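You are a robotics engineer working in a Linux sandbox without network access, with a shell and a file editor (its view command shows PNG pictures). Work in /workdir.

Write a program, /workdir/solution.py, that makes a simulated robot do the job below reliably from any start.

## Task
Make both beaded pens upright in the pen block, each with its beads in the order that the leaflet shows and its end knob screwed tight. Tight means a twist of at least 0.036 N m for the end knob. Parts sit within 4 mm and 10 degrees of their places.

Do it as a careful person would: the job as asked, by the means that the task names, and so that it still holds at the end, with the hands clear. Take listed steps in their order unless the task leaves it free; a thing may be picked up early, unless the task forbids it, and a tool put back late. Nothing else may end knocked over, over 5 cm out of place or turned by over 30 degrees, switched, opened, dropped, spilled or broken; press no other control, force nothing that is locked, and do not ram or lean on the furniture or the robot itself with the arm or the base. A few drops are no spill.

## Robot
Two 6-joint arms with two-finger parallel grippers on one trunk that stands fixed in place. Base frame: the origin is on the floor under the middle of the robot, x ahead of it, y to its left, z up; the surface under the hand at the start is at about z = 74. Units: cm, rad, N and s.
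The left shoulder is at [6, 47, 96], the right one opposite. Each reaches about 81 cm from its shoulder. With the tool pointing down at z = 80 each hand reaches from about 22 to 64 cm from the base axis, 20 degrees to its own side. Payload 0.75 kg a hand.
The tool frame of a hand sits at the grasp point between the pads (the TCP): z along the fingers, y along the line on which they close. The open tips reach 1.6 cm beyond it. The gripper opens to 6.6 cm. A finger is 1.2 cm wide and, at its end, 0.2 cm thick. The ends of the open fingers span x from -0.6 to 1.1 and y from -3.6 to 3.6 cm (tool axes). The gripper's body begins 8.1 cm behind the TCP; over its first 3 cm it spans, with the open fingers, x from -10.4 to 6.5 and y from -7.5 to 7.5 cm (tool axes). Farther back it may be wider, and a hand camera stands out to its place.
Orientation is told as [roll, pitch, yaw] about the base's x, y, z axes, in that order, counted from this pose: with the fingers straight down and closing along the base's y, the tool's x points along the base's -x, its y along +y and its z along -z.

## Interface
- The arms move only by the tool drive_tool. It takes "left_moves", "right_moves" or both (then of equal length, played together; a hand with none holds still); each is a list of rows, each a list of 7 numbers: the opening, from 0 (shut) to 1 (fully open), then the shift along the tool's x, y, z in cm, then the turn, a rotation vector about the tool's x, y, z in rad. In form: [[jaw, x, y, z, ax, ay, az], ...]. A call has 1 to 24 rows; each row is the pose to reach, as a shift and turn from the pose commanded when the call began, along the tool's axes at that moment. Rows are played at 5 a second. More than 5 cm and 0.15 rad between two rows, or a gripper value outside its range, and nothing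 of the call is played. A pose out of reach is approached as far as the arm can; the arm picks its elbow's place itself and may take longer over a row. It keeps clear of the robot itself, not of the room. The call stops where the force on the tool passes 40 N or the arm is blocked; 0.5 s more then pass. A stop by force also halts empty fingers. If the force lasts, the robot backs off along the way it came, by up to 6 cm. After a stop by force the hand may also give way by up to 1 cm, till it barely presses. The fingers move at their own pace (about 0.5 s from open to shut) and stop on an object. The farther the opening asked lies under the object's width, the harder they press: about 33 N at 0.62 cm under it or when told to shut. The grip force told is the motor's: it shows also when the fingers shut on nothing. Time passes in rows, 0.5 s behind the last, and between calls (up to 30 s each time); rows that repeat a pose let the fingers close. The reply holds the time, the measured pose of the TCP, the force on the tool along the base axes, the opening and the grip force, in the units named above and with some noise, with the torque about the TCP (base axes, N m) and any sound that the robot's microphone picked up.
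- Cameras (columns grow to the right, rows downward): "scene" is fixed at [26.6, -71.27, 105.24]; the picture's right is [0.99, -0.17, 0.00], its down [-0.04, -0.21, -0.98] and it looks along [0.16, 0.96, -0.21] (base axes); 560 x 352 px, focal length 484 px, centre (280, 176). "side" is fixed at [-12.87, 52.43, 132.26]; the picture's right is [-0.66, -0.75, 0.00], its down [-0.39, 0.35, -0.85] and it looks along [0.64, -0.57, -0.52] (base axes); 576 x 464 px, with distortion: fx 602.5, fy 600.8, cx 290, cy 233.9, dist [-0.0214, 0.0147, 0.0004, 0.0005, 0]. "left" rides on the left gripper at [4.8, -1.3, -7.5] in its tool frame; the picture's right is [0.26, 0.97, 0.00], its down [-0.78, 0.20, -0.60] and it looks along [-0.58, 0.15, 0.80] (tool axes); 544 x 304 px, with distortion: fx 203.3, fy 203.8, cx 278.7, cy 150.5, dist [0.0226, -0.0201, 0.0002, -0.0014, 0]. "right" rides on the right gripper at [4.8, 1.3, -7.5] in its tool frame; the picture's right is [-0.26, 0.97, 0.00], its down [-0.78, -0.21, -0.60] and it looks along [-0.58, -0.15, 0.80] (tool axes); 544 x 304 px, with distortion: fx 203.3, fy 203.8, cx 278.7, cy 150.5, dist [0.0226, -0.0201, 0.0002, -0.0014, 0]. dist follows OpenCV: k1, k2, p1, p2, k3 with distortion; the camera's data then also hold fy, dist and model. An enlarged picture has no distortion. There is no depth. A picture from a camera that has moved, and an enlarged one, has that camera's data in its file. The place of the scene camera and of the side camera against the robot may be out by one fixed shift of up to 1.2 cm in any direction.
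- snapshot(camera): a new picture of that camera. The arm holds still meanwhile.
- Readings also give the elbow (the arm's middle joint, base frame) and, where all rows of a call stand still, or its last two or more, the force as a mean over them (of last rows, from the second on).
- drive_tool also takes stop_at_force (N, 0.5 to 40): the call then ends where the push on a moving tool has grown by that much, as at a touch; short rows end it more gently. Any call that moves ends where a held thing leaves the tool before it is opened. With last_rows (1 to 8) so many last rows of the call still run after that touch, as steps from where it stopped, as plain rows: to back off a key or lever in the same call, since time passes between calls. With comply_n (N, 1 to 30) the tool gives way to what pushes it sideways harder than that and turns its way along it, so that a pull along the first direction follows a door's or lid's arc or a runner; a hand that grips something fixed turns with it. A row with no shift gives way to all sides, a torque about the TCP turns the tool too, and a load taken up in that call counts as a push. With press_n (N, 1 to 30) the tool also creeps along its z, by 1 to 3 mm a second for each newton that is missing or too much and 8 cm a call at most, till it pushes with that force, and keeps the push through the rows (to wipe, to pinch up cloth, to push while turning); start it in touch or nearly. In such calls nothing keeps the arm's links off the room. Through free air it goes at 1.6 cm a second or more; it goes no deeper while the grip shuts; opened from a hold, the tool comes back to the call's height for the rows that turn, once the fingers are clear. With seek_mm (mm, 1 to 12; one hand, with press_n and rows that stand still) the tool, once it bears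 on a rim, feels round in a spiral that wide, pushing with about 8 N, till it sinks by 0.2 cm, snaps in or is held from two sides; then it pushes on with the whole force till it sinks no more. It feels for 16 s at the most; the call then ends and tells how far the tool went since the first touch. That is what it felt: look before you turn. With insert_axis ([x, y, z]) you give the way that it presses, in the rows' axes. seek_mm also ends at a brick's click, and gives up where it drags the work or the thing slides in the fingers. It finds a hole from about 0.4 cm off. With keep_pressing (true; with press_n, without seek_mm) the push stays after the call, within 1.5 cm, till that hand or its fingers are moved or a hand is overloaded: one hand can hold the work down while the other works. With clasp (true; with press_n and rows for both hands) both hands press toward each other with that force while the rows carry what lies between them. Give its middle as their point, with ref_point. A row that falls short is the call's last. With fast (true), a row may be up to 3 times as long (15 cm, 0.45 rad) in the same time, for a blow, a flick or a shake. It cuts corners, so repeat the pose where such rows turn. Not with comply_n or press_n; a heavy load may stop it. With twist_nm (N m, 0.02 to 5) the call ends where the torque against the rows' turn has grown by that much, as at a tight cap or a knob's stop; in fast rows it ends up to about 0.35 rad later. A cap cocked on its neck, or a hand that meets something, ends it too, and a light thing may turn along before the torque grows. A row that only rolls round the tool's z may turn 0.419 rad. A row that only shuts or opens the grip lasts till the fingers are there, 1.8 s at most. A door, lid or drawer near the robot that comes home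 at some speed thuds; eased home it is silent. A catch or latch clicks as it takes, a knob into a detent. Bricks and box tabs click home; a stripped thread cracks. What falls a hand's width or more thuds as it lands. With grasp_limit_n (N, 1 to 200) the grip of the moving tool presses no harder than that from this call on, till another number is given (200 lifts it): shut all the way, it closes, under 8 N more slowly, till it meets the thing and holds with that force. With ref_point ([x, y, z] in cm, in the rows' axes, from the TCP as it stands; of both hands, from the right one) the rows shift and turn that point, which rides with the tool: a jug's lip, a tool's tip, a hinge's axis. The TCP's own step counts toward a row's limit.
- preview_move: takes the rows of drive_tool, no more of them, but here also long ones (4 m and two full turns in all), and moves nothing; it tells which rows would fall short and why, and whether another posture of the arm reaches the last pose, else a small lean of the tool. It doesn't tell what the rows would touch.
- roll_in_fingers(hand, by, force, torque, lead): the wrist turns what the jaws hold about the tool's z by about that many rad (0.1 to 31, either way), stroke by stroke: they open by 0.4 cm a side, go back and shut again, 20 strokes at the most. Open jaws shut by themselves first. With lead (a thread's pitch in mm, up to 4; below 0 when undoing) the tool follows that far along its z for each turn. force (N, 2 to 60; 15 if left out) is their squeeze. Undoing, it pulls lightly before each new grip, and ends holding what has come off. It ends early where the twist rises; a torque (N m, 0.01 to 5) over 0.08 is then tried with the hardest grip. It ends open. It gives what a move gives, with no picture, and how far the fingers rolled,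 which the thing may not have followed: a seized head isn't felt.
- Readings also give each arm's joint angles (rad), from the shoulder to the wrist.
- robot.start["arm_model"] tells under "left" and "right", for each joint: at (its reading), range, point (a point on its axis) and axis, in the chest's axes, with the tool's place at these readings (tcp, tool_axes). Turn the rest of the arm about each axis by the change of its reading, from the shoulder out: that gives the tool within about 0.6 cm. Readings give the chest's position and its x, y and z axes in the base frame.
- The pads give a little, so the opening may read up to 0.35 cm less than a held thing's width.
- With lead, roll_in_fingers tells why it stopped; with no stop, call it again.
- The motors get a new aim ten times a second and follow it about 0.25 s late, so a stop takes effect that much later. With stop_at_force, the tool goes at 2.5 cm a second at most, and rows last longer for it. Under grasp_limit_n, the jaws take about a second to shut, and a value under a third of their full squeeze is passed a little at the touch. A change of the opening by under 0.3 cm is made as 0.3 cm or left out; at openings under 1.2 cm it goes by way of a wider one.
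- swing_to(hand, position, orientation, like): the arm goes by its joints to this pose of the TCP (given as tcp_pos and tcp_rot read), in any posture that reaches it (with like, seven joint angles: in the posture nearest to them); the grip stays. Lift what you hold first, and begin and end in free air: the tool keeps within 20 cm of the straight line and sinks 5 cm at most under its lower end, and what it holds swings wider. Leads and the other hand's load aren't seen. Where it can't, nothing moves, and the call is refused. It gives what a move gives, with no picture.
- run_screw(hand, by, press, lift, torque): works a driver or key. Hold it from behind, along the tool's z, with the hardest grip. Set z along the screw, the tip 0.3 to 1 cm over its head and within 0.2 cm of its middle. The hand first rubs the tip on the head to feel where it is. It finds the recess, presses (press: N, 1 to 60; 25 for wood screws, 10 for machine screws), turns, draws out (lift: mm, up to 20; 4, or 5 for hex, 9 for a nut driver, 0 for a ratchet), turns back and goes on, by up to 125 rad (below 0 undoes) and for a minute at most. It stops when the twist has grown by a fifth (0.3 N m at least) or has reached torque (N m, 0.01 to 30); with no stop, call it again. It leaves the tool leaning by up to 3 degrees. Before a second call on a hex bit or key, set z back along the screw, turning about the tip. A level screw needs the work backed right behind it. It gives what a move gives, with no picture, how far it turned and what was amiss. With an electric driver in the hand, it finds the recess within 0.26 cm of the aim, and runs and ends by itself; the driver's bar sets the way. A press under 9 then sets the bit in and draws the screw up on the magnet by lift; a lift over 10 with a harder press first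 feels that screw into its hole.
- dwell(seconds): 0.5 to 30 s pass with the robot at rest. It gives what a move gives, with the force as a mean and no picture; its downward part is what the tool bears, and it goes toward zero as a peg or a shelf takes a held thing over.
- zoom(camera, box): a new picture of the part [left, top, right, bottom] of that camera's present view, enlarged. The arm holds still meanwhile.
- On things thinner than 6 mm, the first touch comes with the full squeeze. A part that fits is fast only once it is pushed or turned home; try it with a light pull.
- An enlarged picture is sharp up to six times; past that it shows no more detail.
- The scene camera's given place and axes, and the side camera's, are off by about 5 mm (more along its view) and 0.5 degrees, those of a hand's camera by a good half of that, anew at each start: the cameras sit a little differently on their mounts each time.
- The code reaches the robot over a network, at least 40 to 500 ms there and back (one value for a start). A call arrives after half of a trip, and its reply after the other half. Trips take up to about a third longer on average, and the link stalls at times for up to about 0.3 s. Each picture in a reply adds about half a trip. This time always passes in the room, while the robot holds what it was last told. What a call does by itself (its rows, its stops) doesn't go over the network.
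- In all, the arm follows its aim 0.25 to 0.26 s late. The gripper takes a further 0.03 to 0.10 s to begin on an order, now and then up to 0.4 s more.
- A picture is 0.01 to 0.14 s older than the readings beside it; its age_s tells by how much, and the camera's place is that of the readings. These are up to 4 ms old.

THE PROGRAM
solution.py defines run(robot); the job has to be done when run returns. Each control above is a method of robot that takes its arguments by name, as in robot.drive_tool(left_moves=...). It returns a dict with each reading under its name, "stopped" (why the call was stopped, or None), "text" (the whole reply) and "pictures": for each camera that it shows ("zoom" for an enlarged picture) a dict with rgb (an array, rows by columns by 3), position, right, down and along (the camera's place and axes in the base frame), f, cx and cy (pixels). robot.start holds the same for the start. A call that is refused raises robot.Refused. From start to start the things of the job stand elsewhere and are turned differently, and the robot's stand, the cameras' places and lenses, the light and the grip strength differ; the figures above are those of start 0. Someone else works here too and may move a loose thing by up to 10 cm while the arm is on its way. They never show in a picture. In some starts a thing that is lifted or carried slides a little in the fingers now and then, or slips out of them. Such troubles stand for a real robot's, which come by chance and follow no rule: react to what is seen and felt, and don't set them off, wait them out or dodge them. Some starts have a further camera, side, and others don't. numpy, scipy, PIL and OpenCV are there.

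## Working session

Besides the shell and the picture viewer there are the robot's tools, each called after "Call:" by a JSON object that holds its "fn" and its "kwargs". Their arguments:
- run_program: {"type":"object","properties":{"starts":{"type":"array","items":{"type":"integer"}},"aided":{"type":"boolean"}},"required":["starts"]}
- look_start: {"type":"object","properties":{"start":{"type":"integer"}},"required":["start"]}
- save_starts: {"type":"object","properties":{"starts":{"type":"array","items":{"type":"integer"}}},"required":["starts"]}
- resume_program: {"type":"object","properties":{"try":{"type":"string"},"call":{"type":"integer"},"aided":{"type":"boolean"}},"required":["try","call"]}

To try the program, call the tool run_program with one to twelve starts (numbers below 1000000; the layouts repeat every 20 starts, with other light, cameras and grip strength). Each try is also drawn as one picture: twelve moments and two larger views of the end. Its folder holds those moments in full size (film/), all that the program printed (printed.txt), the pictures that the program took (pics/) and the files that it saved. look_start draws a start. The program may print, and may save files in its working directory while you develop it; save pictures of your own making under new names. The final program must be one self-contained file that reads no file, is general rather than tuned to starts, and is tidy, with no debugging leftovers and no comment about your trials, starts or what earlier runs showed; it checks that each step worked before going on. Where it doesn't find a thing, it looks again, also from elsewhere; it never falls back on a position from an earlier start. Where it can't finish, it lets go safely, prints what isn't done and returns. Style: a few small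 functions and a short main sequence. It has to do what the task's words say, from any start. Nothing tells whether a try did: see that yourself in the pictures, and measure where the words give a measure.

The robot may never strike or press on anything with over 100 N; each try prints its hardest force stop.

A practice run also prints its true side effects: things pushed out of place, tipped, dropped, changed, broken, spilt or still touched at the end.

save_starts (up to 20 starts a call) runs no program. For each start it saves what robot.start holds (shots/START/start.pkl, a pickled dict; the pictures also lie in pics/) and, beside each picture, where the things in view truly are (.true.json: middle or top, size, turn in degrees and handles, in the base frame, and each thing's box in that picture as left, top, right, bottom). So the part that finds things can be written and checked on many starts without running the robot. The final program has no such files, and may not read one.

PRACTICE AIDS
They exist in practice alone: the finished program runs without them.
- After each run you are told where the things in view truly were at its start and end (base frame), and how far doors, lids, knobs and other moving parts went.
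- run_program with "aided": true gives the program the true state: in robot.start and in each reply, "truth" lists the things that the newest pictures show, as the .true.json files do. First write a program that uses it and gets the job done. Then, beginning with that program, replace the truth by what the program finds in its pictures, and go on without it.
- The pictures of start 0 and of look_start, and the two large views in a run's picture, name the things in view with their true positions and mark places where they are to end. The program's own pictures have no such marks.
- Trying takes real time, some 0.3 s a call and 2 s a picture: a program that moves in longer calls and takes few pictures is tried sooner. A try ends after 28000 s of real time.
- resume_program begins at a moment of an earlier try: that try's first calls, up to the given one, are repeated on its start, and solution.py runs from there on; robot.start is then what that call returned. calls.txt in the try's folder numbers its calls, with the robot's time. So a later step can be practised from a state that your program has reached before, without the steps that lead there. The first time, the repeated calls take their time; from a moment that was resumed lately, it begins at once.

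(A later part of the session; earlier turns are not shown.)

View /workdir/v/m.png

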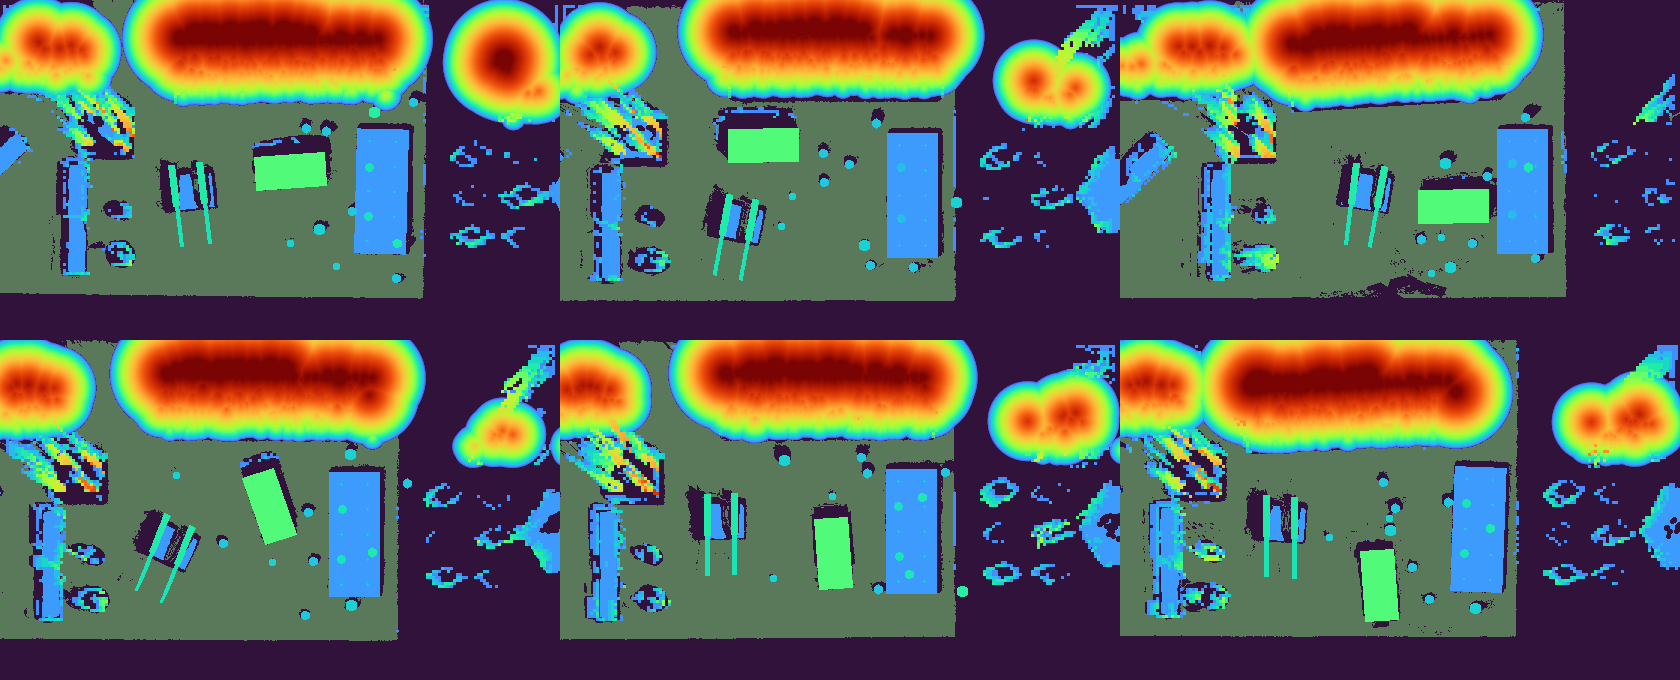

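```bash
cd /workdir; ls; ls dev; wc -l dev/{core,vis,map,plan,act,log}.py; cat dev/mk.sh
```

```text
dev
pics
runs
shots
solution.py
start0
v
act.py
an1.py
an2.py
an3.py
b.py
core.py
core_old.py
dry.py
e1.py
e10.py
e11.py
e12.py
e13.py
e14.py
e2.py
e3.py
e4.py
e5.py
e6.py
e7.py
e8.py
e9.py
fit.py
har.py
lib0.py
log.py
map.py
mk.sh
off.py
plan.py
py
sfm.py
shape.py
sheet.py
t2.py
t_cal.py
vis.py
x1.py
  410 dev/core.py
  131 dev/vis.py
  128 dev/map.py
  293 dev/plan.py
  571 dev/act.py
  120 dev/log.py
 1653 total
#!/bin/bash
# dev/mk.sh ["python lines appended"]: builds solution.py with the harness
cd /workdir/dev; cat core.py vis.py map.py plan.py act.py log.py > ../solution.py; echo -e "$1" >> ../solution.py
```

```bash
cd /workdir; cat dev/core.py
```

```text
"""Builds two beaded pens upright in the pen block."""
import itertools

import cv2
import numpy as np
from numpy.linalg import norm
from scipy.spatial.transform import Rotation

UP = np.array([0.0, 0.0, 1.0])


class Trouble(Exception):
    """A step did not work."""


class Stopped(Trouble):
    """The robot ended a move early."""


# ---------------------------------------------------------------- geometry

def unit(v):
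    return v / norm(v, axis=-1, keepdims=True)


def turn(vector):
    return Rotation.from_rotvec(vector).as_matrix()


def turn_of(matrix):
    return Rotation.from_matrix(matrix).as_rotvec()


def about(axis, angle):
    """The turn about x, y or z (0, 1, 2) by one angle or by many."""
    i, j = (axis + 1) % 3, (axis + 2) % 3
    c, s, m = np.cos(angle), np.sin(angle), np.zeros(np.shape(angle) + (3, 3))
    m[..., axis, axis], m[..., i, i], m[..., j, j], m[..., j, i], m[..., i, j] = 1, c, c, s, -s
    return m


def righting(direction):
    """The least turn that makes a direction point up."""
    axis = np.cross(direction, UP) + [1e-9, 0, 0]
    return turn(unit(axis) * np.arccos(np.clip(direction[..., 2:], -1, 1)))


def bearing(v):
    return np.arctan2(v[..., 1], v[..., 0])


def wrap(a):
    return (a + np.pi) % (2 * np.pi) - np.pi


def lattice(*axes):
    """All combinations of some values, one to a row."""
    return np.stack(np.meshgrid(*axes, indexing='ij'), -1).reshape(-1, len(axes))


def attitude(heading, lean):
    """Tool axes with the fingers leaning from straight down toward a heading."""
    return about(2, heading) @ about(1, np.pi - lean)


def crossing(origins, rays):
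    """The point nearest to some rays."""
    across = np.eye(3) - rays[:, :, None] * rays[:, None, :]
    return np.linalg.solve(across.sum(0) + 1e-9 * np.eye(3), np.einsum('nij,nj->i', across, origins))


# ---------------------------------------------------------------- one arm

class Arm:
    """An arm that is steered by the true pose of its tool.

    Its errors are 6 joint offsets, the base's tilt (2) and shift (3), the camera's turn (3) and
    shift (3) on its mount, and the sag of three joints under gravity.
    """
    ERROR_SIZE = np.array([.015, .01, .01, .05, .05, .05] + [.005] * 2 + [.3] * 3
                          + [.004] * 3 + [.3] * 3 + [.002] * 3)
    PLAY = np.array([.0025, .011, .004, .002, .003, .002])     # half of each joint's dead band, rad

    def __init__(self, robot, name):
        self.robot, self.name, self.side = robot, name, 1 if name == 'left' else -1
        model = robot.start['arm_model'][name]
        self.signs = np.array([-self.side, 1, 1, -self.side, 1, -self.side])
        points, chest = np.array(model['point']), np.array(robot.start['chest position'])
        self.shoulder = points[1] + chest
        self.links = norm(np.diff([points[1], points[3], points[5], model['tcp']], axis=0), axis=1)
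        upper = points[3] - points[1]
        self.crank = np.arctan2(norm(upper[:2]), upper[2]) - model['at'][1]
        self.limits = np.delete(model['range'], 2, 0)
        self.errors = np.zeros(len(self.ERROR_SIZE))
        self.q = np.delete(model['at'], 2) * self.signs
        self.aim = self.q.copy()
        self.sag = np.zeros(6)
        self.opening = 6.6
        self.reply = robot.start
        self.held, self.hold = None, None       # the thing in the hand; its centre and axes in the tool's frame
        place, axes = self.read_pose(self.q)
        self.picture = robot.start['pictures'][name]
        self.mount = np.array([4.82, -1.275 * self.side, -7.46]), axes.T @ camera_axes(self.picture)
        self.camera_shift = self.picture['position'] - place - axes @ self.mount[0]

    def elbow(self, q):
        return self.shoulder + self.links[0] * (about(2, q[..., 0]) @ about(1, q[..., 1] + self.crank))[..., 2]

    def read_pose(self, q):
        """The tool's place and axes as the robot reads them at joint angles q."""
        fore = about(2, q[..., 0]) @ about(1, q[..., 1] + q[..., 2])
        axes = fore @ about(2, q[..., 3]) @ about(1, q[..., 4]) @ about(2, q[..., 5])
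        return self.elbow(q) + self.links[1] * fore[..., 2] + self.links[2] * axes[..., 2], axes

    def read_joints(self, place, axes):
        """The inverse of read_pose, with a straight elbow where the arm is too short."""
        upper, fore, hand = self.links
        wrist = place - hand * axes[..., 2] - self.shoulder
        far = np.clip(norm(wrist, axis=-1), 15, upper + fore - 1e-6)
        bend = np.arccos((far ** 2 - upper ** 2 - fore ** 2) / (2 * upper * fore))
        pitch = np.arccos(unit(wrist)[..., 2]) - np.arcsin(fore * np.sin(bend) / far)
        rest = about(1, -pitch - bend) @ about(2, -bearing(wrist)) @ axes
        return np.stack([bearing(wrist), pitch - self.crank, bend + self.crank, bearing(rest[..., 2]),
                         np.arccos(np.clip(rest[..., 2, 2], -1, 1)), np.arctan2(rest[..., 2, 1], -rest[..., 2, 0])], -1)

    def offsets(self, q, errors):
        fore, roll, bend = q[..., 1] + q[..., 2], q[..., 3], q[..., 4]
        tool = np.sin(fore) * np.cos(bend) + np.cos(fore) * np.sin(bend) * np.cos(roll)
        wrist = np.cos(fore) * np.sin(bend) + np.sin(fore) * np.cos(bend) * np.cos(roll)
        loads = np.stack([np.sin(q[..., 1] + self.crank) + .6 * np.sin(fore) + .15 * tool, np.sin(fore) + .25 * tool, wrist], -1)
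        return errors[:6] + (loads * errors[17:]) @ np.eye(6)[[1, 2, 4]]

    def pose(self, q=None, errors=None):
        """The tool's true place and axes."""
        q, errors = self.q if q is None else q, self.errors if errors is None else errors
        place, axes = self.read_pose(q + self.offsets(q, errors))
        tilt = about(0, errors[6]) @ about(1, errors[7])
        return self.shoulder + errors[8:11] + (place - self.shoulder) @ tilt.T, tilt @ axes

    def camera_pose(self, q, errors=None):
        errors = self.errors if errors is None else errors
        place, axes = self.pose(q, errors)
        return place + axes @ (self.mount[0] + errors[14:17]), axes @ turn(errors[11:14]) @ self.mount[1]

    def joints_for(self, place, axes):
        """The joint readings at which the tool truly has a pose, or many; NaN where there are none."""
        tilt = about(0, self.errors[6]) @ about(1, self.errors[7])
        true = self.read_joints(self.shoulder + (place - self.shoulder - self.errors[8:11]) @ tilt, tilt.T @ axes)
        q = wrap(true - self.offsets(true, self.errors))
        good = (self.leeway(q) > .03) & (np.minimum(q, true)[..., 2] > self.crank + .15) & (np.minimum(q, true)[..., 4] > .12)
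        return np.where(good[..., None], q, np.nan)

    def reach(self, place, axes):
        q = self.joints_for(place, axes)
        if np.isnan(q).any():
            raise Trouble(f'the {self.name} arm cannot reach {place.round(1)}')
        return q

    def leeway(self, q):
        return np.minimum(q - self.limits[:, 0], self.limits[:, 1] - q).min(-1)

    def strain(self, q):
        """How awkward postures are: near a joint's end, or with the elbow or the wrist nearly straight."""
        return .02 / self.leeway(q) ** 2 + .1 / (q[..., 2] - self.crank) ** 2 + .1 / q[..., 4] ** 2

    def note(self, reply):
        """Takes the joint angles from a reply, refined by the finer reading of the tool's place."""
        self.reply = reply
        q = np.delete(reply[self.name + '_joint angles'], 2) * self.signs
        place = self.read_pose(q)[0]
        slope = (self.read_pose(q + 1e-4 * np.eye(6))[0] - place).T / 1e-4
        miss = reply[self.name + '_tcp_pos'] - place
        self.q = q + slope.T @ np.linalg.solve(slope @ slope.T + 100 * np.eye(3), miss)

    @property
    def width(self):
        return self.reply[self.name + '_width']

    def play(self, aims, **options):
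        """Sends joint aims as rows, in as many calls as it takes."""
        aims = list(aims)
        while aims:
            place, axes = self.read_pose(self.aim)
            rows = []
            while aims and len(rows) < 24 and not (rows and norm(rows[-1][4:]) > 2.7):
                self.aim = aims.pop(0)
                goal, goal_axes = self.read_pose(self.aim)
                rows.append([round(float(v), 5) for v in (self.opening / 6.6, *axes.T @ (goal - place), *turn_of(axes.T @ goal_axes))])
            self.note(self.robot.drive_tool(**{self.name + '_moves': rows}, **options))
            if self.reply['stopped']:
                self.aim = self.q - self.sag
                raise Stopped(f'the {self.name} arm stopped: {self.reply["stopped"]}')

    def steps(self, start, end, pace):
        """Joint aims from start to end, at most pace cm apart at the tool."""
        places, axes = self.read_pose(np.linspace(start, end, 9))
        shift = norm(np.diff(places, axis=0), axis=1).max()
        angle = norm(turn_of(axes[:-1].transpose(0, 2, 1) @ axes[1:]), axis=1).max()
        count = max(8 * shift / pace, 8 * angle / .13, np.abs(end - start).max() / .2, 1)
        return list(np.linspace(start, end, int(np.ceil(count)) + 1)[1:])

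    def follow(self, path, rest=1, pace=4.0, touching=False, **options):
        """Moves through a list of joint readings, leading the joints by their friction and their sag."""
        aims, before = [self.aim], self.q
        for last, q in zip([self.q, *path], path):
            aims += self.steps(aims[-1], q - self.sag + self.PLAY * np.clip((q - last) / .0018, -1, 1) ** 3, pace)
        self.play(aims[1:] + aims[-1:] * rest, **options)
        if not touching and rest:
            lag, moved = self.q - self.aim, self.q - (before if len(path) < 2 else path[-2])
            stuck = np.clip(self.sag, lag - self.PLAY, lag + self.PLAY)
            self.sag += .7 * (np.where(np.abs(moved) > .002, lag + np.sign(moved) * self.PLAY, stuck) - self.sag)

    def line(self, start, end, spacing=1.0):
        """The joint readings along a straight line between two poses."""
        swing = turn_of(start[1].T @ end[1])
        count = int(max(norm(end[0] - start[0]) / spacing, norm(swing) / .08)) + 1
        t = np.arange(1, count + 1)[:, None] / count
        return self.joints_for(start[0] + t * (end[0] - start[0]), start[1] @ turn(t * swing))

    def glide(self, place, axes=None, pace=1.0, **options):
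        """Moves the tool along a straight line, by pace cm a row."""
        start = self.pose()
        path = self.line(start, (place, start[1] if axes is None else axes), pace)
        if not np.abs(np.diff([self.q, *path], axis=0)).max() < .7:
            raise Trouble(f'the {self.name} arm cannot reach {place.round(1)}')
        self.follow(path, **options)

    def grip(self, opening, force=200):
        self.opening = opening
        self.play([self.aim], grasp_limit_n=force)

    def roll(self, angle, pace=.4, **options):
        """Turns the last joint alone to some reading; tells whether a rising twist ended that early."""
        angles = np.linspace(self.aim[5], angle, int(abs(angle - self.aim[5]) / pace) + 2)
        rest = self.aim[:5]
        try:
            self.play([np.append(rest, a) for a in angles[1:]], **options)
        except Stopped:
            if 'twist' not in self.reply['stopped'] and 'torque' not in self.reply['stopped']:
                raise
            self.aim[:5] = rest
            return True
        return False

    def take(self, thing):
        place, axes = self.pose()
        self.held, self.hold = thing, (axes.T @ (thing.centre - place), axes.T @ thing.axes)

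    def carried(self, q=None):
        """The centre and the axes of the thing in the hand."""
        place, axes = self.pose(q)
        return place + axes @ self.hold[0], axes @ self.hold[1]

    def release(self, opening):
        self.held.centre, self.held.axes = self.carried()
        self.held = None
        self.grip(opening)

    def look(self, point=None, radius=None):
        """A picture from the hand's camera: all of it, or enlarged on a ball around a point."""
        if point is None:
            picture = self.robot.snapshot(camera=self.name)['pictures'][self.name]
        else:
            whole = View(self, self.picture, self.q)
            height, width = whole.rgb.shape[:2]
            ball = whole.project(point + radius * np.vstack([whole.axes.T[:2], -whole.axes.T[:2]]))
            half = max(np.ptp(ball[:, 1]), np.ptp(ball[:, 0]) * height / width, height / 6) / 2
            half = np.array([width / height, 1]) * min(half, height / 2.2)
            middle = np.clip(ball.mean(0), half, [width, height] - half)
            box = [int(round(v)) for v in (*middle - half, *middle + half)]
            picture = self.robot.zoom(camera=self.name, box=box)['pictures']['zoom']
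        axes = camera_axes(picture) @ self.mount[1].T
        q = self.read_joints(picture['position'] - self.camera_shift - axes @ self.mount[0], axes)
        return View(self, picture, q if np.abs(q - self.q).max() < .05 else self.q)


# ---------------------------------------------------------------- pictures

def camera_axes(picture):
    u, _, v = np.linalg.svd(np.array([picture['right'], picture['down'], picture['along']]).T)
    return u @ v


class View:
    """A picture from a hand's camera, with the camera's true place and axes."""

    def __init__(self, arm, picture, q):
        self.arm, self.q, self.rgb, self.width = arm, q, picture['rgb'], arm.width
        self.f = picture['f']
        self.matrix = np.array([[self.f, 0, picture['cx'] - .5], [0, picture.get('fy', self.f), picture['cy'] - .5], [0, 0, 1]])
        self.dist = np.array(picture.get('dist', np.zeros(5)), float)
        self.cache = {}
        self.update()

    def update(self):
        self.place, self.axes = self.arm.camera_pose(self.q)

    def project(self, points):
        local = (np.reshape(points, (-1, 3)) - self.place) @ self.axes
        flat = local[:, :2] / np.maximum(local[:, 2:], 1e-3)
        r2 = np.minimum((flat ** 2).sum(1, keepdims=True), 3.0)
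        k1, k2, p1, p2 = self.dist[:4]
        bent = flat * (1 + k1 * r2 + k2 * r2 ** 2 + 2 * np.clip(flat, -2, 2) @ [[p2], [p1]]) + r2 * [p2, p1]
        return bent * np.diag(self.matrix)[:2] + self.matrix[:2, 2]

    def flat(self, pixels):
        return cv2.undistortPoints(np.reshape(pixels, (-1, 1, 2)).astype(float), self.matrix, self.dist)[:, 0]

    def rays(self, pixels):
        flat = self.flat(pixels)
        return unit(np.c_[flat, np.ones(len(flat))] @ self.axes.T)

    def at_height(self, pixels, z):
        rays = self.rays(pixels)
        return self.place + rays * ((z - self.place[2]) / rays[:, 2:])

    def layers(self, colour, step):
        """Log brightness of red, green and blue, and likeness to a colour, blurred to suit a step."""
        key = colour, round(2 * np.log2(step))
        if key not in self.cache:
            like = likeness(self.rgb, colour) if colour in COLOURS else np.zeros(self.rgb.shape[:2], np.float32)
            stack = np.dstack([np.log(self.rgb.astype(np.float32) + 10), like])
            self.cache[key] = cv2.GaussianBlur(stack, (0, 0), .55 * 2 ** (key[1] / 2))
        return self.cache[key]


# ---------------------------------------------------------------- calibration

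def landmarks(view):
    """SIFT points of a picture, away from the black fingers."""
    bright = cv2.morphologyEx((view.rgb.max(2) > 75).astype(np.uint8), cv2.MORPH_CLOSE, np.ones((9, 9)))
    sift = cv2.SIFT_create(1200, contrastThreshold=.02, enable_precise_upscale=True)
    points, marks = sift.detectAndCompute(cv2.cvtColor(view.rgb, cv2.COLOR_RGB2GRAY), cv2.erode(bright, np.ones((7, 7))))
    return view.flat([p.pt for p in points]), np.sqrt(marks / marks.sum(1, keepdims=True))


def matches(a, b):
    likeness = a @ b.T
    best = likeness.argmax(1)
    gaps = np.sqrt(2.00001 - 2 * np.partition(likeness, -2, axis=1)[:, -2:])
    good = np.flatnonzero((likeness.argmax(0)[best] == np.arange(len(a))) & (gaps[:, 1] < .75 * gaps[:, 0]))
    return good, best[good]


def tracks(views, flats, pairs, slack):
    """Chains the matches that agree with the cameras' poses; gives 3D points and their sightings."""
    rays = [unit(np.c_[f, np.ones(len(f))] @ v.axes.T) for v, f in zip(views, flats)]
    groups = {}
    for (i, j), (a, b) in pairs.items():
        good = np.abs(np.cross(rays[i][a], rays[j][b]) @ unit(views[i].place - views[j].place)) < slack
        for m, n in zip(a[good], b[good]):
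            one, two = groups.get((i, m), {i: m}), groups.get((j, n), {j: n})
            if one is not two and not one.keys() & two.keys():
                one.update(two)
                groups.update({key: one for key in one.items()})
    points, sightings = [], []
    for group in {id(g): g for g in groups.values() if len(g) > 2}.values():
        origins, seen = np.array([views[i].place for i in group]), np.array([rays[i][m] for i, m in group.items()])
        point = crossing(origins, seen)
        if np.median(norm(unit(point - origins) - seen, axis=1)) < slack and 8 < norm(point - origins, axis=1).min() < 120:
            sightings += [(i, len(points), *flats[i][m]) for i, m in group.items()]
            points.append(point)
    return np.array(points), np.array(sightings)


def adjust(arms, views, points, sightings, scales):
    """Bundle adjustment of the arms' errors and the points; gives the misses in pixels."""
    which, point = sightings[:, :2].T.astype(int)
    size, f = len(Arm.ERROR_SIZE), views[0].f
    prior = np.tile(Arm.ERROR_SIZE, len(arms)) ** -2.0
    for scale in scales:
        slopes = np.zeros((len(views), 6, size * len(arms)))
        for view, slope in zip(views, slopes):
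            for k in range(size):
                place, axes = view.arm.camera_pose(view.q, view.arm.errors + 1e-5 * np.eye(size)[k])
                spin = axes @ view.axes.T
                slope[:, arms.index(view.arm) * size + k] = np.r_[spin[2, 1], spin[0, 2], spin[1, 0], place - view.place] / 1e-5
        axes, offset = np.array([v.axes for v in views])[which], points[point] - np.array([v.place for v in views])[which]
        local = np.einsum('nji,nj->ni', axes, offset)
        depth = np.maximum(local[:, 2:], 1)
        miss = (local[:, :2] / depth - sightings[:, 2:]) * f
        weight = 2 / np.sqrt(1 + (miss ** 2).sum(1, keepdims=True) / scale ** 2)
        by_point = (axes[:, :, :2] - axes[:, :, 2:] * (local[:, :2] / depth)[:, None]).transpose(0, 2, 1) * (f * weight / depth)[..., None]
        by_error = np.concatenate([np.cross(by_point, offset[:, None]), -by_point], 2) @ slopes[which]
        own, mixed, pull = np.zeros((len(points), 3, 3)) + 1e-3 * np.eye(3), np.zeros((len(points), 3, len(prior))), np.zeros((len(points), 3))
        np.add.at(own, point, by_point.transpose(0, 2, 1) @ by_point)
        np.add.at(mixed, point, by_point.transpose(0, 2, 1) @ by_error)
        np.add.at(pull, point, np.einsum('nij,ni->nj', by_point, miss * weight))
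        own = np.linalg.inv(own)
        flat, shared = by_error.reshape(-1, len(prior)), (own @ mixed).reshape(-1, len(prior))
        step = -np.linalg.solve(flat.T @ flat + np.diag(prior) - mixed.reshape(-1, len(prior)).T @ shared,
                                flat.T @ (miss * weight).ravel() + prior * np.concatenate([a.errors for a in arms]) - shared.T @ pull.ravel())
        points -= np.einsum('nij,nj->ni', own, pull + mixed @ step)
        for arm, change in zip(arms, step.reshape(len(arms), -1)):
            arm.errors = arm.errors + change
        for view in views:
            view.update()
    return norm(miss, axis=1)


def calibrate(arms, views):
    """Finds the arms' errors from pictures of the same things taken in many postures."""
    flats, marks = zip(*map(landmarks, views))
    pairs = {(i, j): matches(marks[i], marks[j]) for i, j in itertools.combinations(range(len(views)), 2)}
    for slack, scales in ((.1, np.geomspace(10, 1, 8)), (.012, np.geomspace(2, .5, 5)), (.005, [.5] * 4)):
        points, sightings = tracks(views, flats, pairs, slack)
        misses = adjust(arms, views, points, sightings, scales)
    if len(points) < 100 or np.median(misses) > 1:
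        raise Trouble('the pictures do not agree on where the hands are')
    return points
```

```bash
cd /workdir; cat dev/vis.py; cat dev/map.py
```

```text
# ---------------------------------------------------------------- parts and how they look

# hue, its tolerance, least and most saturation
COLOURS = {'purple': (283, 25, .27, 1.1), 'white': (None, None, -.1, .3), 'green': (105, 20, .38, 1.1), 'red': (2, 9, .56, 1.1),
           'yellow': (48, 10, .55, 1.1), 'blue': (214, 16, .33, 1.1), 'orange': (26, 8, .63, 1.1), 'pink': (-14, 14, .22, .57),
           'gold': (39, 13, .63, 1.1), 'teal': (170, 20, .35, 1.1), 'wood': (20, 16, .3, .75)}


def likeness(rgb, colour):
    """How well each pixel has a colour, from 0 to 1."""
    hue, tolerance, least, most = COLOURS[colour]
    h, s, v = cv2.split(cv2.cvtColor(rgb.astype(np.float32) / 255, cv2.COLOR_RGB2HSV))
    if hue is None:
        tone = np.minimum((.065 - np.abs(1 - rgb[..., ::2].sum(2) / (2.0 * rgb[..., 1] + 2))) / .04, (v - .35) / .1).astype(np.float32)
    else:
        tone = (tolerance - np.abs((h - hue + 180) % 360 - 180)) / (.6 * tolerance)
    return np.clip(np.minimum.reduce([tone, (s - least) / .08, (most - s) / .08, (v - .16) / .08]) + .5, 0, 1)


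def lathe(profile, sides=24):
    """The corners of a body of revolution about z, from its (radius, height) pairs."""
    angles = np.arange(sides) * 2 * np.pi / sides
    return np.array([(r * np.cos(a), r * np.sin(a), z) for r, z in profile for a in angles], np.float32)


def outlines(corners, count=56):
    """Points and outward normals spread along the convex hulls of many sets of pixels."""
    angles = np.arange(40, dtype=np.float32) * np.float32(np.pi / 20) + np.float32(.03)
    extreme = (np.stack([np.cos(angles), np.sin(angles)], 1) @ corners.transpose(0, 2, 1)).argmax(2)
    rows = np.arange(len(corners))[:, None]
    hull = corners[rows, extreme]
    sides = np.roll(hull, -1, 1) - hull
    lengths = np.sqrt((sides ** 2).sum(2)) + 1e-5
    ends = lengths.cumsum(1) / lengths.sum(1, keepdims=True)
    marks = (np.arange(count) + .5) / count
    side = np.searchsorted((ends + rows).ravel(), marks + rows) - 40 * rows
    along = sides[rows, side] / lengths[rows, side, None]
    back = (ends[rows, side] - marks) * lengths.sum(1, keepdims=True)
    return hull[rows, side] + sides[rows, side] - along * back[..., None], along[..., ::-1] * [1, -1]


def rate(views, part, centres, axes, blur):
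    """How well a part's outlines, at each of many poses, lie on edges of the right colours."""
    total = np.zeros(len(centres))
    for view in views:
        for corners, colour, weight, face in part:
            middle = centres.mean(0) + axes[0] @ corners.mean(0)
            step = max(blur * view.f / norm(middle - view.place), 1.3)
            pixels = view.project(centres[:, None] + corners @ axes.transpose(0, 2, 1))
            points, normals = outlines(pixels.reshape(len(centres), -1, 2).astype(np.float32))
            layers = view.layers(colour, step)
            inner, outer = (cv2.remap(layers, (points + side * step * normals).astype(np.float32), None, cv2.INTER_LINEAR,
                                      borderMode=cv2.BORDER_REPLICATE) for side in (-1, 1))
            change = inner - outer
            contrast = np.sqrt((change[..., :3] ** 2).sum(2))
            if colour == 'dark':
                score = np.tanh(-2 * change[..., :3].mean(2))
            else:
                score = (contrast / (contrast + .25) + min(blur / .04, 1) * change[..., 3]) / 2 * (np.minimum(inner, outer)[..., :3].max(2) > BLACK)
            facing = np.clip(4 * face * (axes[:, :, 2] * unit(view.place - centres)).sum(1) - .6, 0, 1) if face else 1
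            total += weight * facing * score.mean(1)
    return total / len(views)


def fit(views, part, centre, axes, shift, swing):
    """Moves a part from a guess onto its outlines in the views; gives its centre, axes and score.

    shift (cm) and swing (rad) tell how far off the guess may be, along and about its own axes.
    """
    random = np.random.default_rng(0)
    spread = np.r_[np.ones(3) * shift, np.ones(3) * swing]
    mean, root = np.zeros(6), np.eye(6)
    for blur in np.repeat(np.geomspace(max(np.max(shift) / 2, .04), .01, 6), 3):
        tries = mean + random.standard_normal((160, 6)) @ root
        centres = centre + (tries[:, :3] * spread[:3]) @ axes.T
        turned = axes @ Rotation.from_rotvec(tries[:, 3:] * spread[3:]).as_matrix()
        scores = rate(views, part, centres, turned, blur) - .004 * (tries ** 2).sum(1)
        best = tries[np.argsort(-scores)[:20]]
        root = np.linalg.cholesky(.75 * (best - mean).T @ (best - mean) / len(best) + .25 * root.T @ root).T
        mean = best.mean(0)
    centre, axes = centre + axes @ (mean[:3] * spread[:3]), axes @ turn(mean[3:] * spread[3:])
    return centre, axes, rate(views, part, centre[None], axes[None], .03)[0]


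BLACK = np.log(45)


def ball(radius, height):
    angles = np.linspace(-1, 1, 9) * np.arcsin(height / 2 / radius)
    return lathe(zip(radius * np.cos(angles), radius * np.sin(angles)), 18)


def bead(body, colour, depth):
    """Pieces of a part: corners, colour, weight, and the end of the axis from which alone it shows."""
    return [(body, colour, 1, 0)] + [(lathe([(.175, face * depth)], 12), 'dark', .5, face) for face in (1, -1)]


FACETED = lathe([(.52, -.745), (.97, -.355), (.97, .355), (.52, .745)], 6)
SPACER = lathe([(.59, -.5), (.715, -.365), (.715, .365), (.59, .5)], 16)
KNOB = [(lathe([(.632, -.64), (.632, .44), (.413, .7)], 12), None, 1, 0), (lathe([(.632, .44), (.413, .7)], 12), 'white', 1, 0),
        (lathe([(.413, .7)], 12), None, .5, 1)]
HOLE = [(lathe([(.65, 0)]), 'dark', 1, 0)]
ROD = [(lathe([(.15, -length), (.15, -.2), (.065, 0)], 12), None, 1, 0) for length in (2.5, .45)] + [(lathe([(.065, 0)], 12), None, .6, 1)]
BEADS = {c: bead(ball(.8, 1.43), c, .6) for c in ('purple', 'red', 'blue', 'pink')}
BEADS.update({c: bead(ball(1.05, 1.93), c, .875) for c in ('white', 'orange')})
BEADS.update({c: bead(FACETED, c, .655) for c in ('green', 'yellow')})
BEADS['gold'] = bead(SPACER, 'gold', .43) + [(lathe([(.59, .5)], 16), None, .5, 1)]
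BEADS['knob'] = KNOB
RADIUS = {name: norm(pieces[0][0][:, :2], axis=1).max() for name, pieces in BEADS.items()}
HALF = dict(purple=.715, red=.715, blue=.715, pink=.715, white=.965, orange=.965, green=.745, yellow=.745, gold=.5, knob=.68)


def fit_loose(views, name, centre):
    """Finds a bead or a knob that may lie any way up; gives its centre and axes."""
    part = BEADS[name]
    radius = norm(part[0][0], axis=1).mean()
    turns = Rotation.random(1500, 0).as_matrix()
    found = [fit(views, part, centre, np.eye(3), .45, [0, 0, .4])]
    centre = fit(views, [(ball(radius, 1.9 * radius), part[0][1], 1, 0)], centre, np.eye(3), .45, 0)[0]
    found.append(fit(views, part, centre, np.eye(3), .1, [0, 0, .4]))
    for axes in turns[np.argsort(-rate(views, part, np.tile(centre, (len(turns), 1)), turns, .07))[:3]]:
        found.append(fit(views, part, centre, axes, .08, .12))
    centre, axes, _ = max(found, key=lambda f: f[2] + .05 * (f[1][2, 2] > .9999))
    return centre, axes @ about(0, np.pi * (axes[2, 2] < 0 and name != 'knob'))


def scores(views, part, centre, axes):
    """How well a part at a pose shows in each view."""
    return np.array([rate([view], part, centre[None], axes[None], .03)[0] for view in views])


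# ---------------------------------------------------------------- the table from above

TABLE, BOARD, CELL = 74.0, 74.9, .2
XS, YS = np.arange(16, 84, CELL), np.arange(-56, 56, CELL)
CELLS = lattice(XS, YS).reshape(len(XS), len(YS), 2)
STENCIL = CELL * np.arange(-75, 76)


def cell(points):
    """The index into a map of the table at some points."""
    return tuple(np.clip(np.rint((points[..., k] - axis[0]) / CELL).astype(int), 0, len(axis) - 1) for k, axis in enumerate((XS, YS)))


def disc(radius):
    reach = np.arange(-int(radius / CELL + .5), int(radius / CELL + .5) + 1)
    return (np.hypot(*np.meshgrid(reach, reach)) <= radius / CELL + .3).astype(np.uint8)


def sample(view, image, points):
    """What an image of a view shows at some points; NaN outside it and where the black hands hide them."""
    hands = cv2.morphologyEx((view.rgb.max(2) < 70).astype(np.uint8), cv2.MORPH_OPEN, np.ones((15, 15)), borderValue=0)
    image = image.astype(np.float32)
    image[cv2.dilate(hands, np.ones((9, 9))) > 0] = np.nan
    pixels = view.project(points).reshape(*points.shape[:2], 2).astype(np.float32)
    return cv2.remap(image, pixels, None, cv2.INTER_LINEAR, borderValue=(np.nan,) * 4)


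def level(z):
    return np.dstack([CELLS, np.full(CELLS.shape[:2], z)])


def mosaic(views, z):
    """The plane at a height as most views show it."""
    stack = np.sort([sample(v, v.rgb, level(z)) for v in views], 0)
    middle = np.isfinite(stack).sum(0, keepdims=True) // 2
    return np.nan_to_num(np.take_along_axis(stack, middle, 0)[0])


def carve(views, ground):
    """How high things may stand: all that no two views see the table through."""
    coarse, heights = CELLS[::3, ::3], np.arange(TABLE + .6, TABLE + 22, .7)
    points = np.concatenate([np.dstack([coarse, np.full(coarse.shape[:2], z)]) for z in heights])
    clear, seen = np.zeros((2, *points.shape[:2]))
    for view in views:
        change = np.log(sample(view, view.rgb, level(TABLE)) + 10) - np.log(ground + 10)
        change = np.abs(change - np.nanmedian(change[::4, ::4], (0, 1))).max(2)
        change = cv2.dilate(np.nan_to_num(change, nan=-1), np.ones((3, 3)))
        drop = (view.place[2] - TABLE) / np.maximum(view.place[2] - points[..., 2:], 1e-3)
        feet = (view.place[:2] + (points[..., :2] - view.place[:2]) * drop - CELLS[0, 0]) / CELL
        behind = cv2.remap(change, feet[..., ::-1].astype(np.float32), None, cv2.INTER_NEAREST, borderValue=-1)
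        seen += behind >= 0
        clear += (behind >= 0) & (behind < .13)
    solid = ((seen >= 3) & (clear < np.maximum(2, .2 * seen))).reshape(len(heights), *coarse.shape[:2])
    top = TABLE + .7 * np.cumprod(solid, 0).sum(0)
    return cv2.resize(top, None, fx=3, fy=3, interpolation=cv2.INTER_NEAREST)[1:len(XS) + 1, 1:len(YS) + 1]


def slopes(points):
    """The heights of steep slopes, as the leaflet's, that lead up to some points; strays don't count."""
    cones = points[:, 2] - 2.1 * norm(CELLS[1::4, 1::4, None] - points[:, :2], axis=3)
    third = np.sort(np.dstack([cones, np.full((*cones.shape[:2], 3), TABLE)]), 2)[..., -3]
    return cv2.resize(third.astype(np.float32), (len(YS), len(XS)))


def average(maps):
    """The mean of the views' maps, a little less where few views see a place."""
    return (np.nansum(maps, 0) / (np.isfinite(maps).sum(0) + .5)).astype(np.float32)


def coloured(views, colour, z):
    """The share of the views that show a colour at each place of a plane."""
    return average([sample(v, likeness(v.rgb, colour), level(z)) for v in views])


def gleaming(views, radius, z):
    """The share of the views that show a bright spot of some size at each place of a plane."""
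    maps = []
    for view in views:
        tone = sample(view, cv2.GaussianBlur(np.log(view.rgb[..., 0] + 10.0), (0, 0), .7), level(z))
        spot, around = (cv2.morphologyEx(np.nan_to_num(tone, nan=9), cv2.MORPH_OPEN, disc(k * radius)) for k in (.5, 1.35))
        maps.append(np.tanh((spot - around) / .1) + 0 * tone)
    return average(maps)


def stencil(image, yaw, regions):
    """At each place, a weighted sum of a map's means over some regions around it."""
    u, v = (lattice(STENCIL, STENCIL) @ about(2, yaw)[:2, :2]).T.reshape(2, len(STENCIL), -1)
    kernel = sum(weight * mask / mask.sum() for weight, mask in regions(u, v))
    rim = min(np.flatnonzero(kernel.any(0))[0], np.flatnonzero(kernel.any(1))[0])
    return cv2.filter2D(image, -1, kernel[rim:len(kernel) - rim, rim:len(kernel) - rim].astype(np.float32))


def find_oblong(image, length, width, holes=()):
    """The best place for a rectangle in a map: its score, its centre and its axes."""
    def regions(u, v):
        outside = np.maximum(np.abs(u) - length / 2, np.abs(v) - width / 2)
        return [(1, outside < -.1), (-.5, np.abs(outside - .9) < .5)] + [(-.25, np.hypot(u - at, v) < .5) for at in holes]

    yaw = 0
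    for step in (.1, .012):
        yaw = max(yaw + step * np.arange(-16, 16) if step > .05 else yaw + step * np.arange(-6, 7),
                  key=lambda angle: stencil(image, angle, regions).max())
    score = stencil(image, yaw, regions)
    return score.max(), CELLS[np.unravel_index(score.argmax(), score.shape)], about(2, yaw)


def blobs(image, radius, inside=1, outside=-1):
    return stencil(image, 0, lambda u, v: [(inside, np.hypot(u, v) < .85 * radius), (outside, np.abs(np.hypot(u, v) - radius - .7) < .3)])


def summits(score, least):
    """The cells of a map's local maxima, best first."""
    return sorted(map(tuple, np.argwhere((score >= cv2.dilate(score, disc(1.0))) & (score > least))), key=lambda at: -score[at])


def find_spots(views, name, free, mat):
    """The places that look most like a bead or a knob, best first."""
    colour, radius, heights = ('white', .55, (1.2, 2.1)) if name == 'knob' else (name, RADIUS[name], (.9, 1.9))
    backdrop = dict(white=-.4, gold=.2).get(colour, 0) * coloured(views, 'wood', BOARD) + (.2 * (mat - 1) if name == 'knob' else 0)
    scores = []
    for z in TABLE + np.array(heights):
        share = coloured(views, colour, z)
        scores.append(blobs(share, radius) + blobs(backdrop.astype(np.float32), radius, 0, 1))
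        if name == 'white':
            scores[-1] = np.maximum(scores[-1], blobs(share * gleaming(views, radius, z), .9, 1, -2))
    return [np.append(CELLS[at], TABLE + heights[int(scores[1][at] > scores[0][at])]) for at in summits(np.maximum(*scores) * free, .2)]
```

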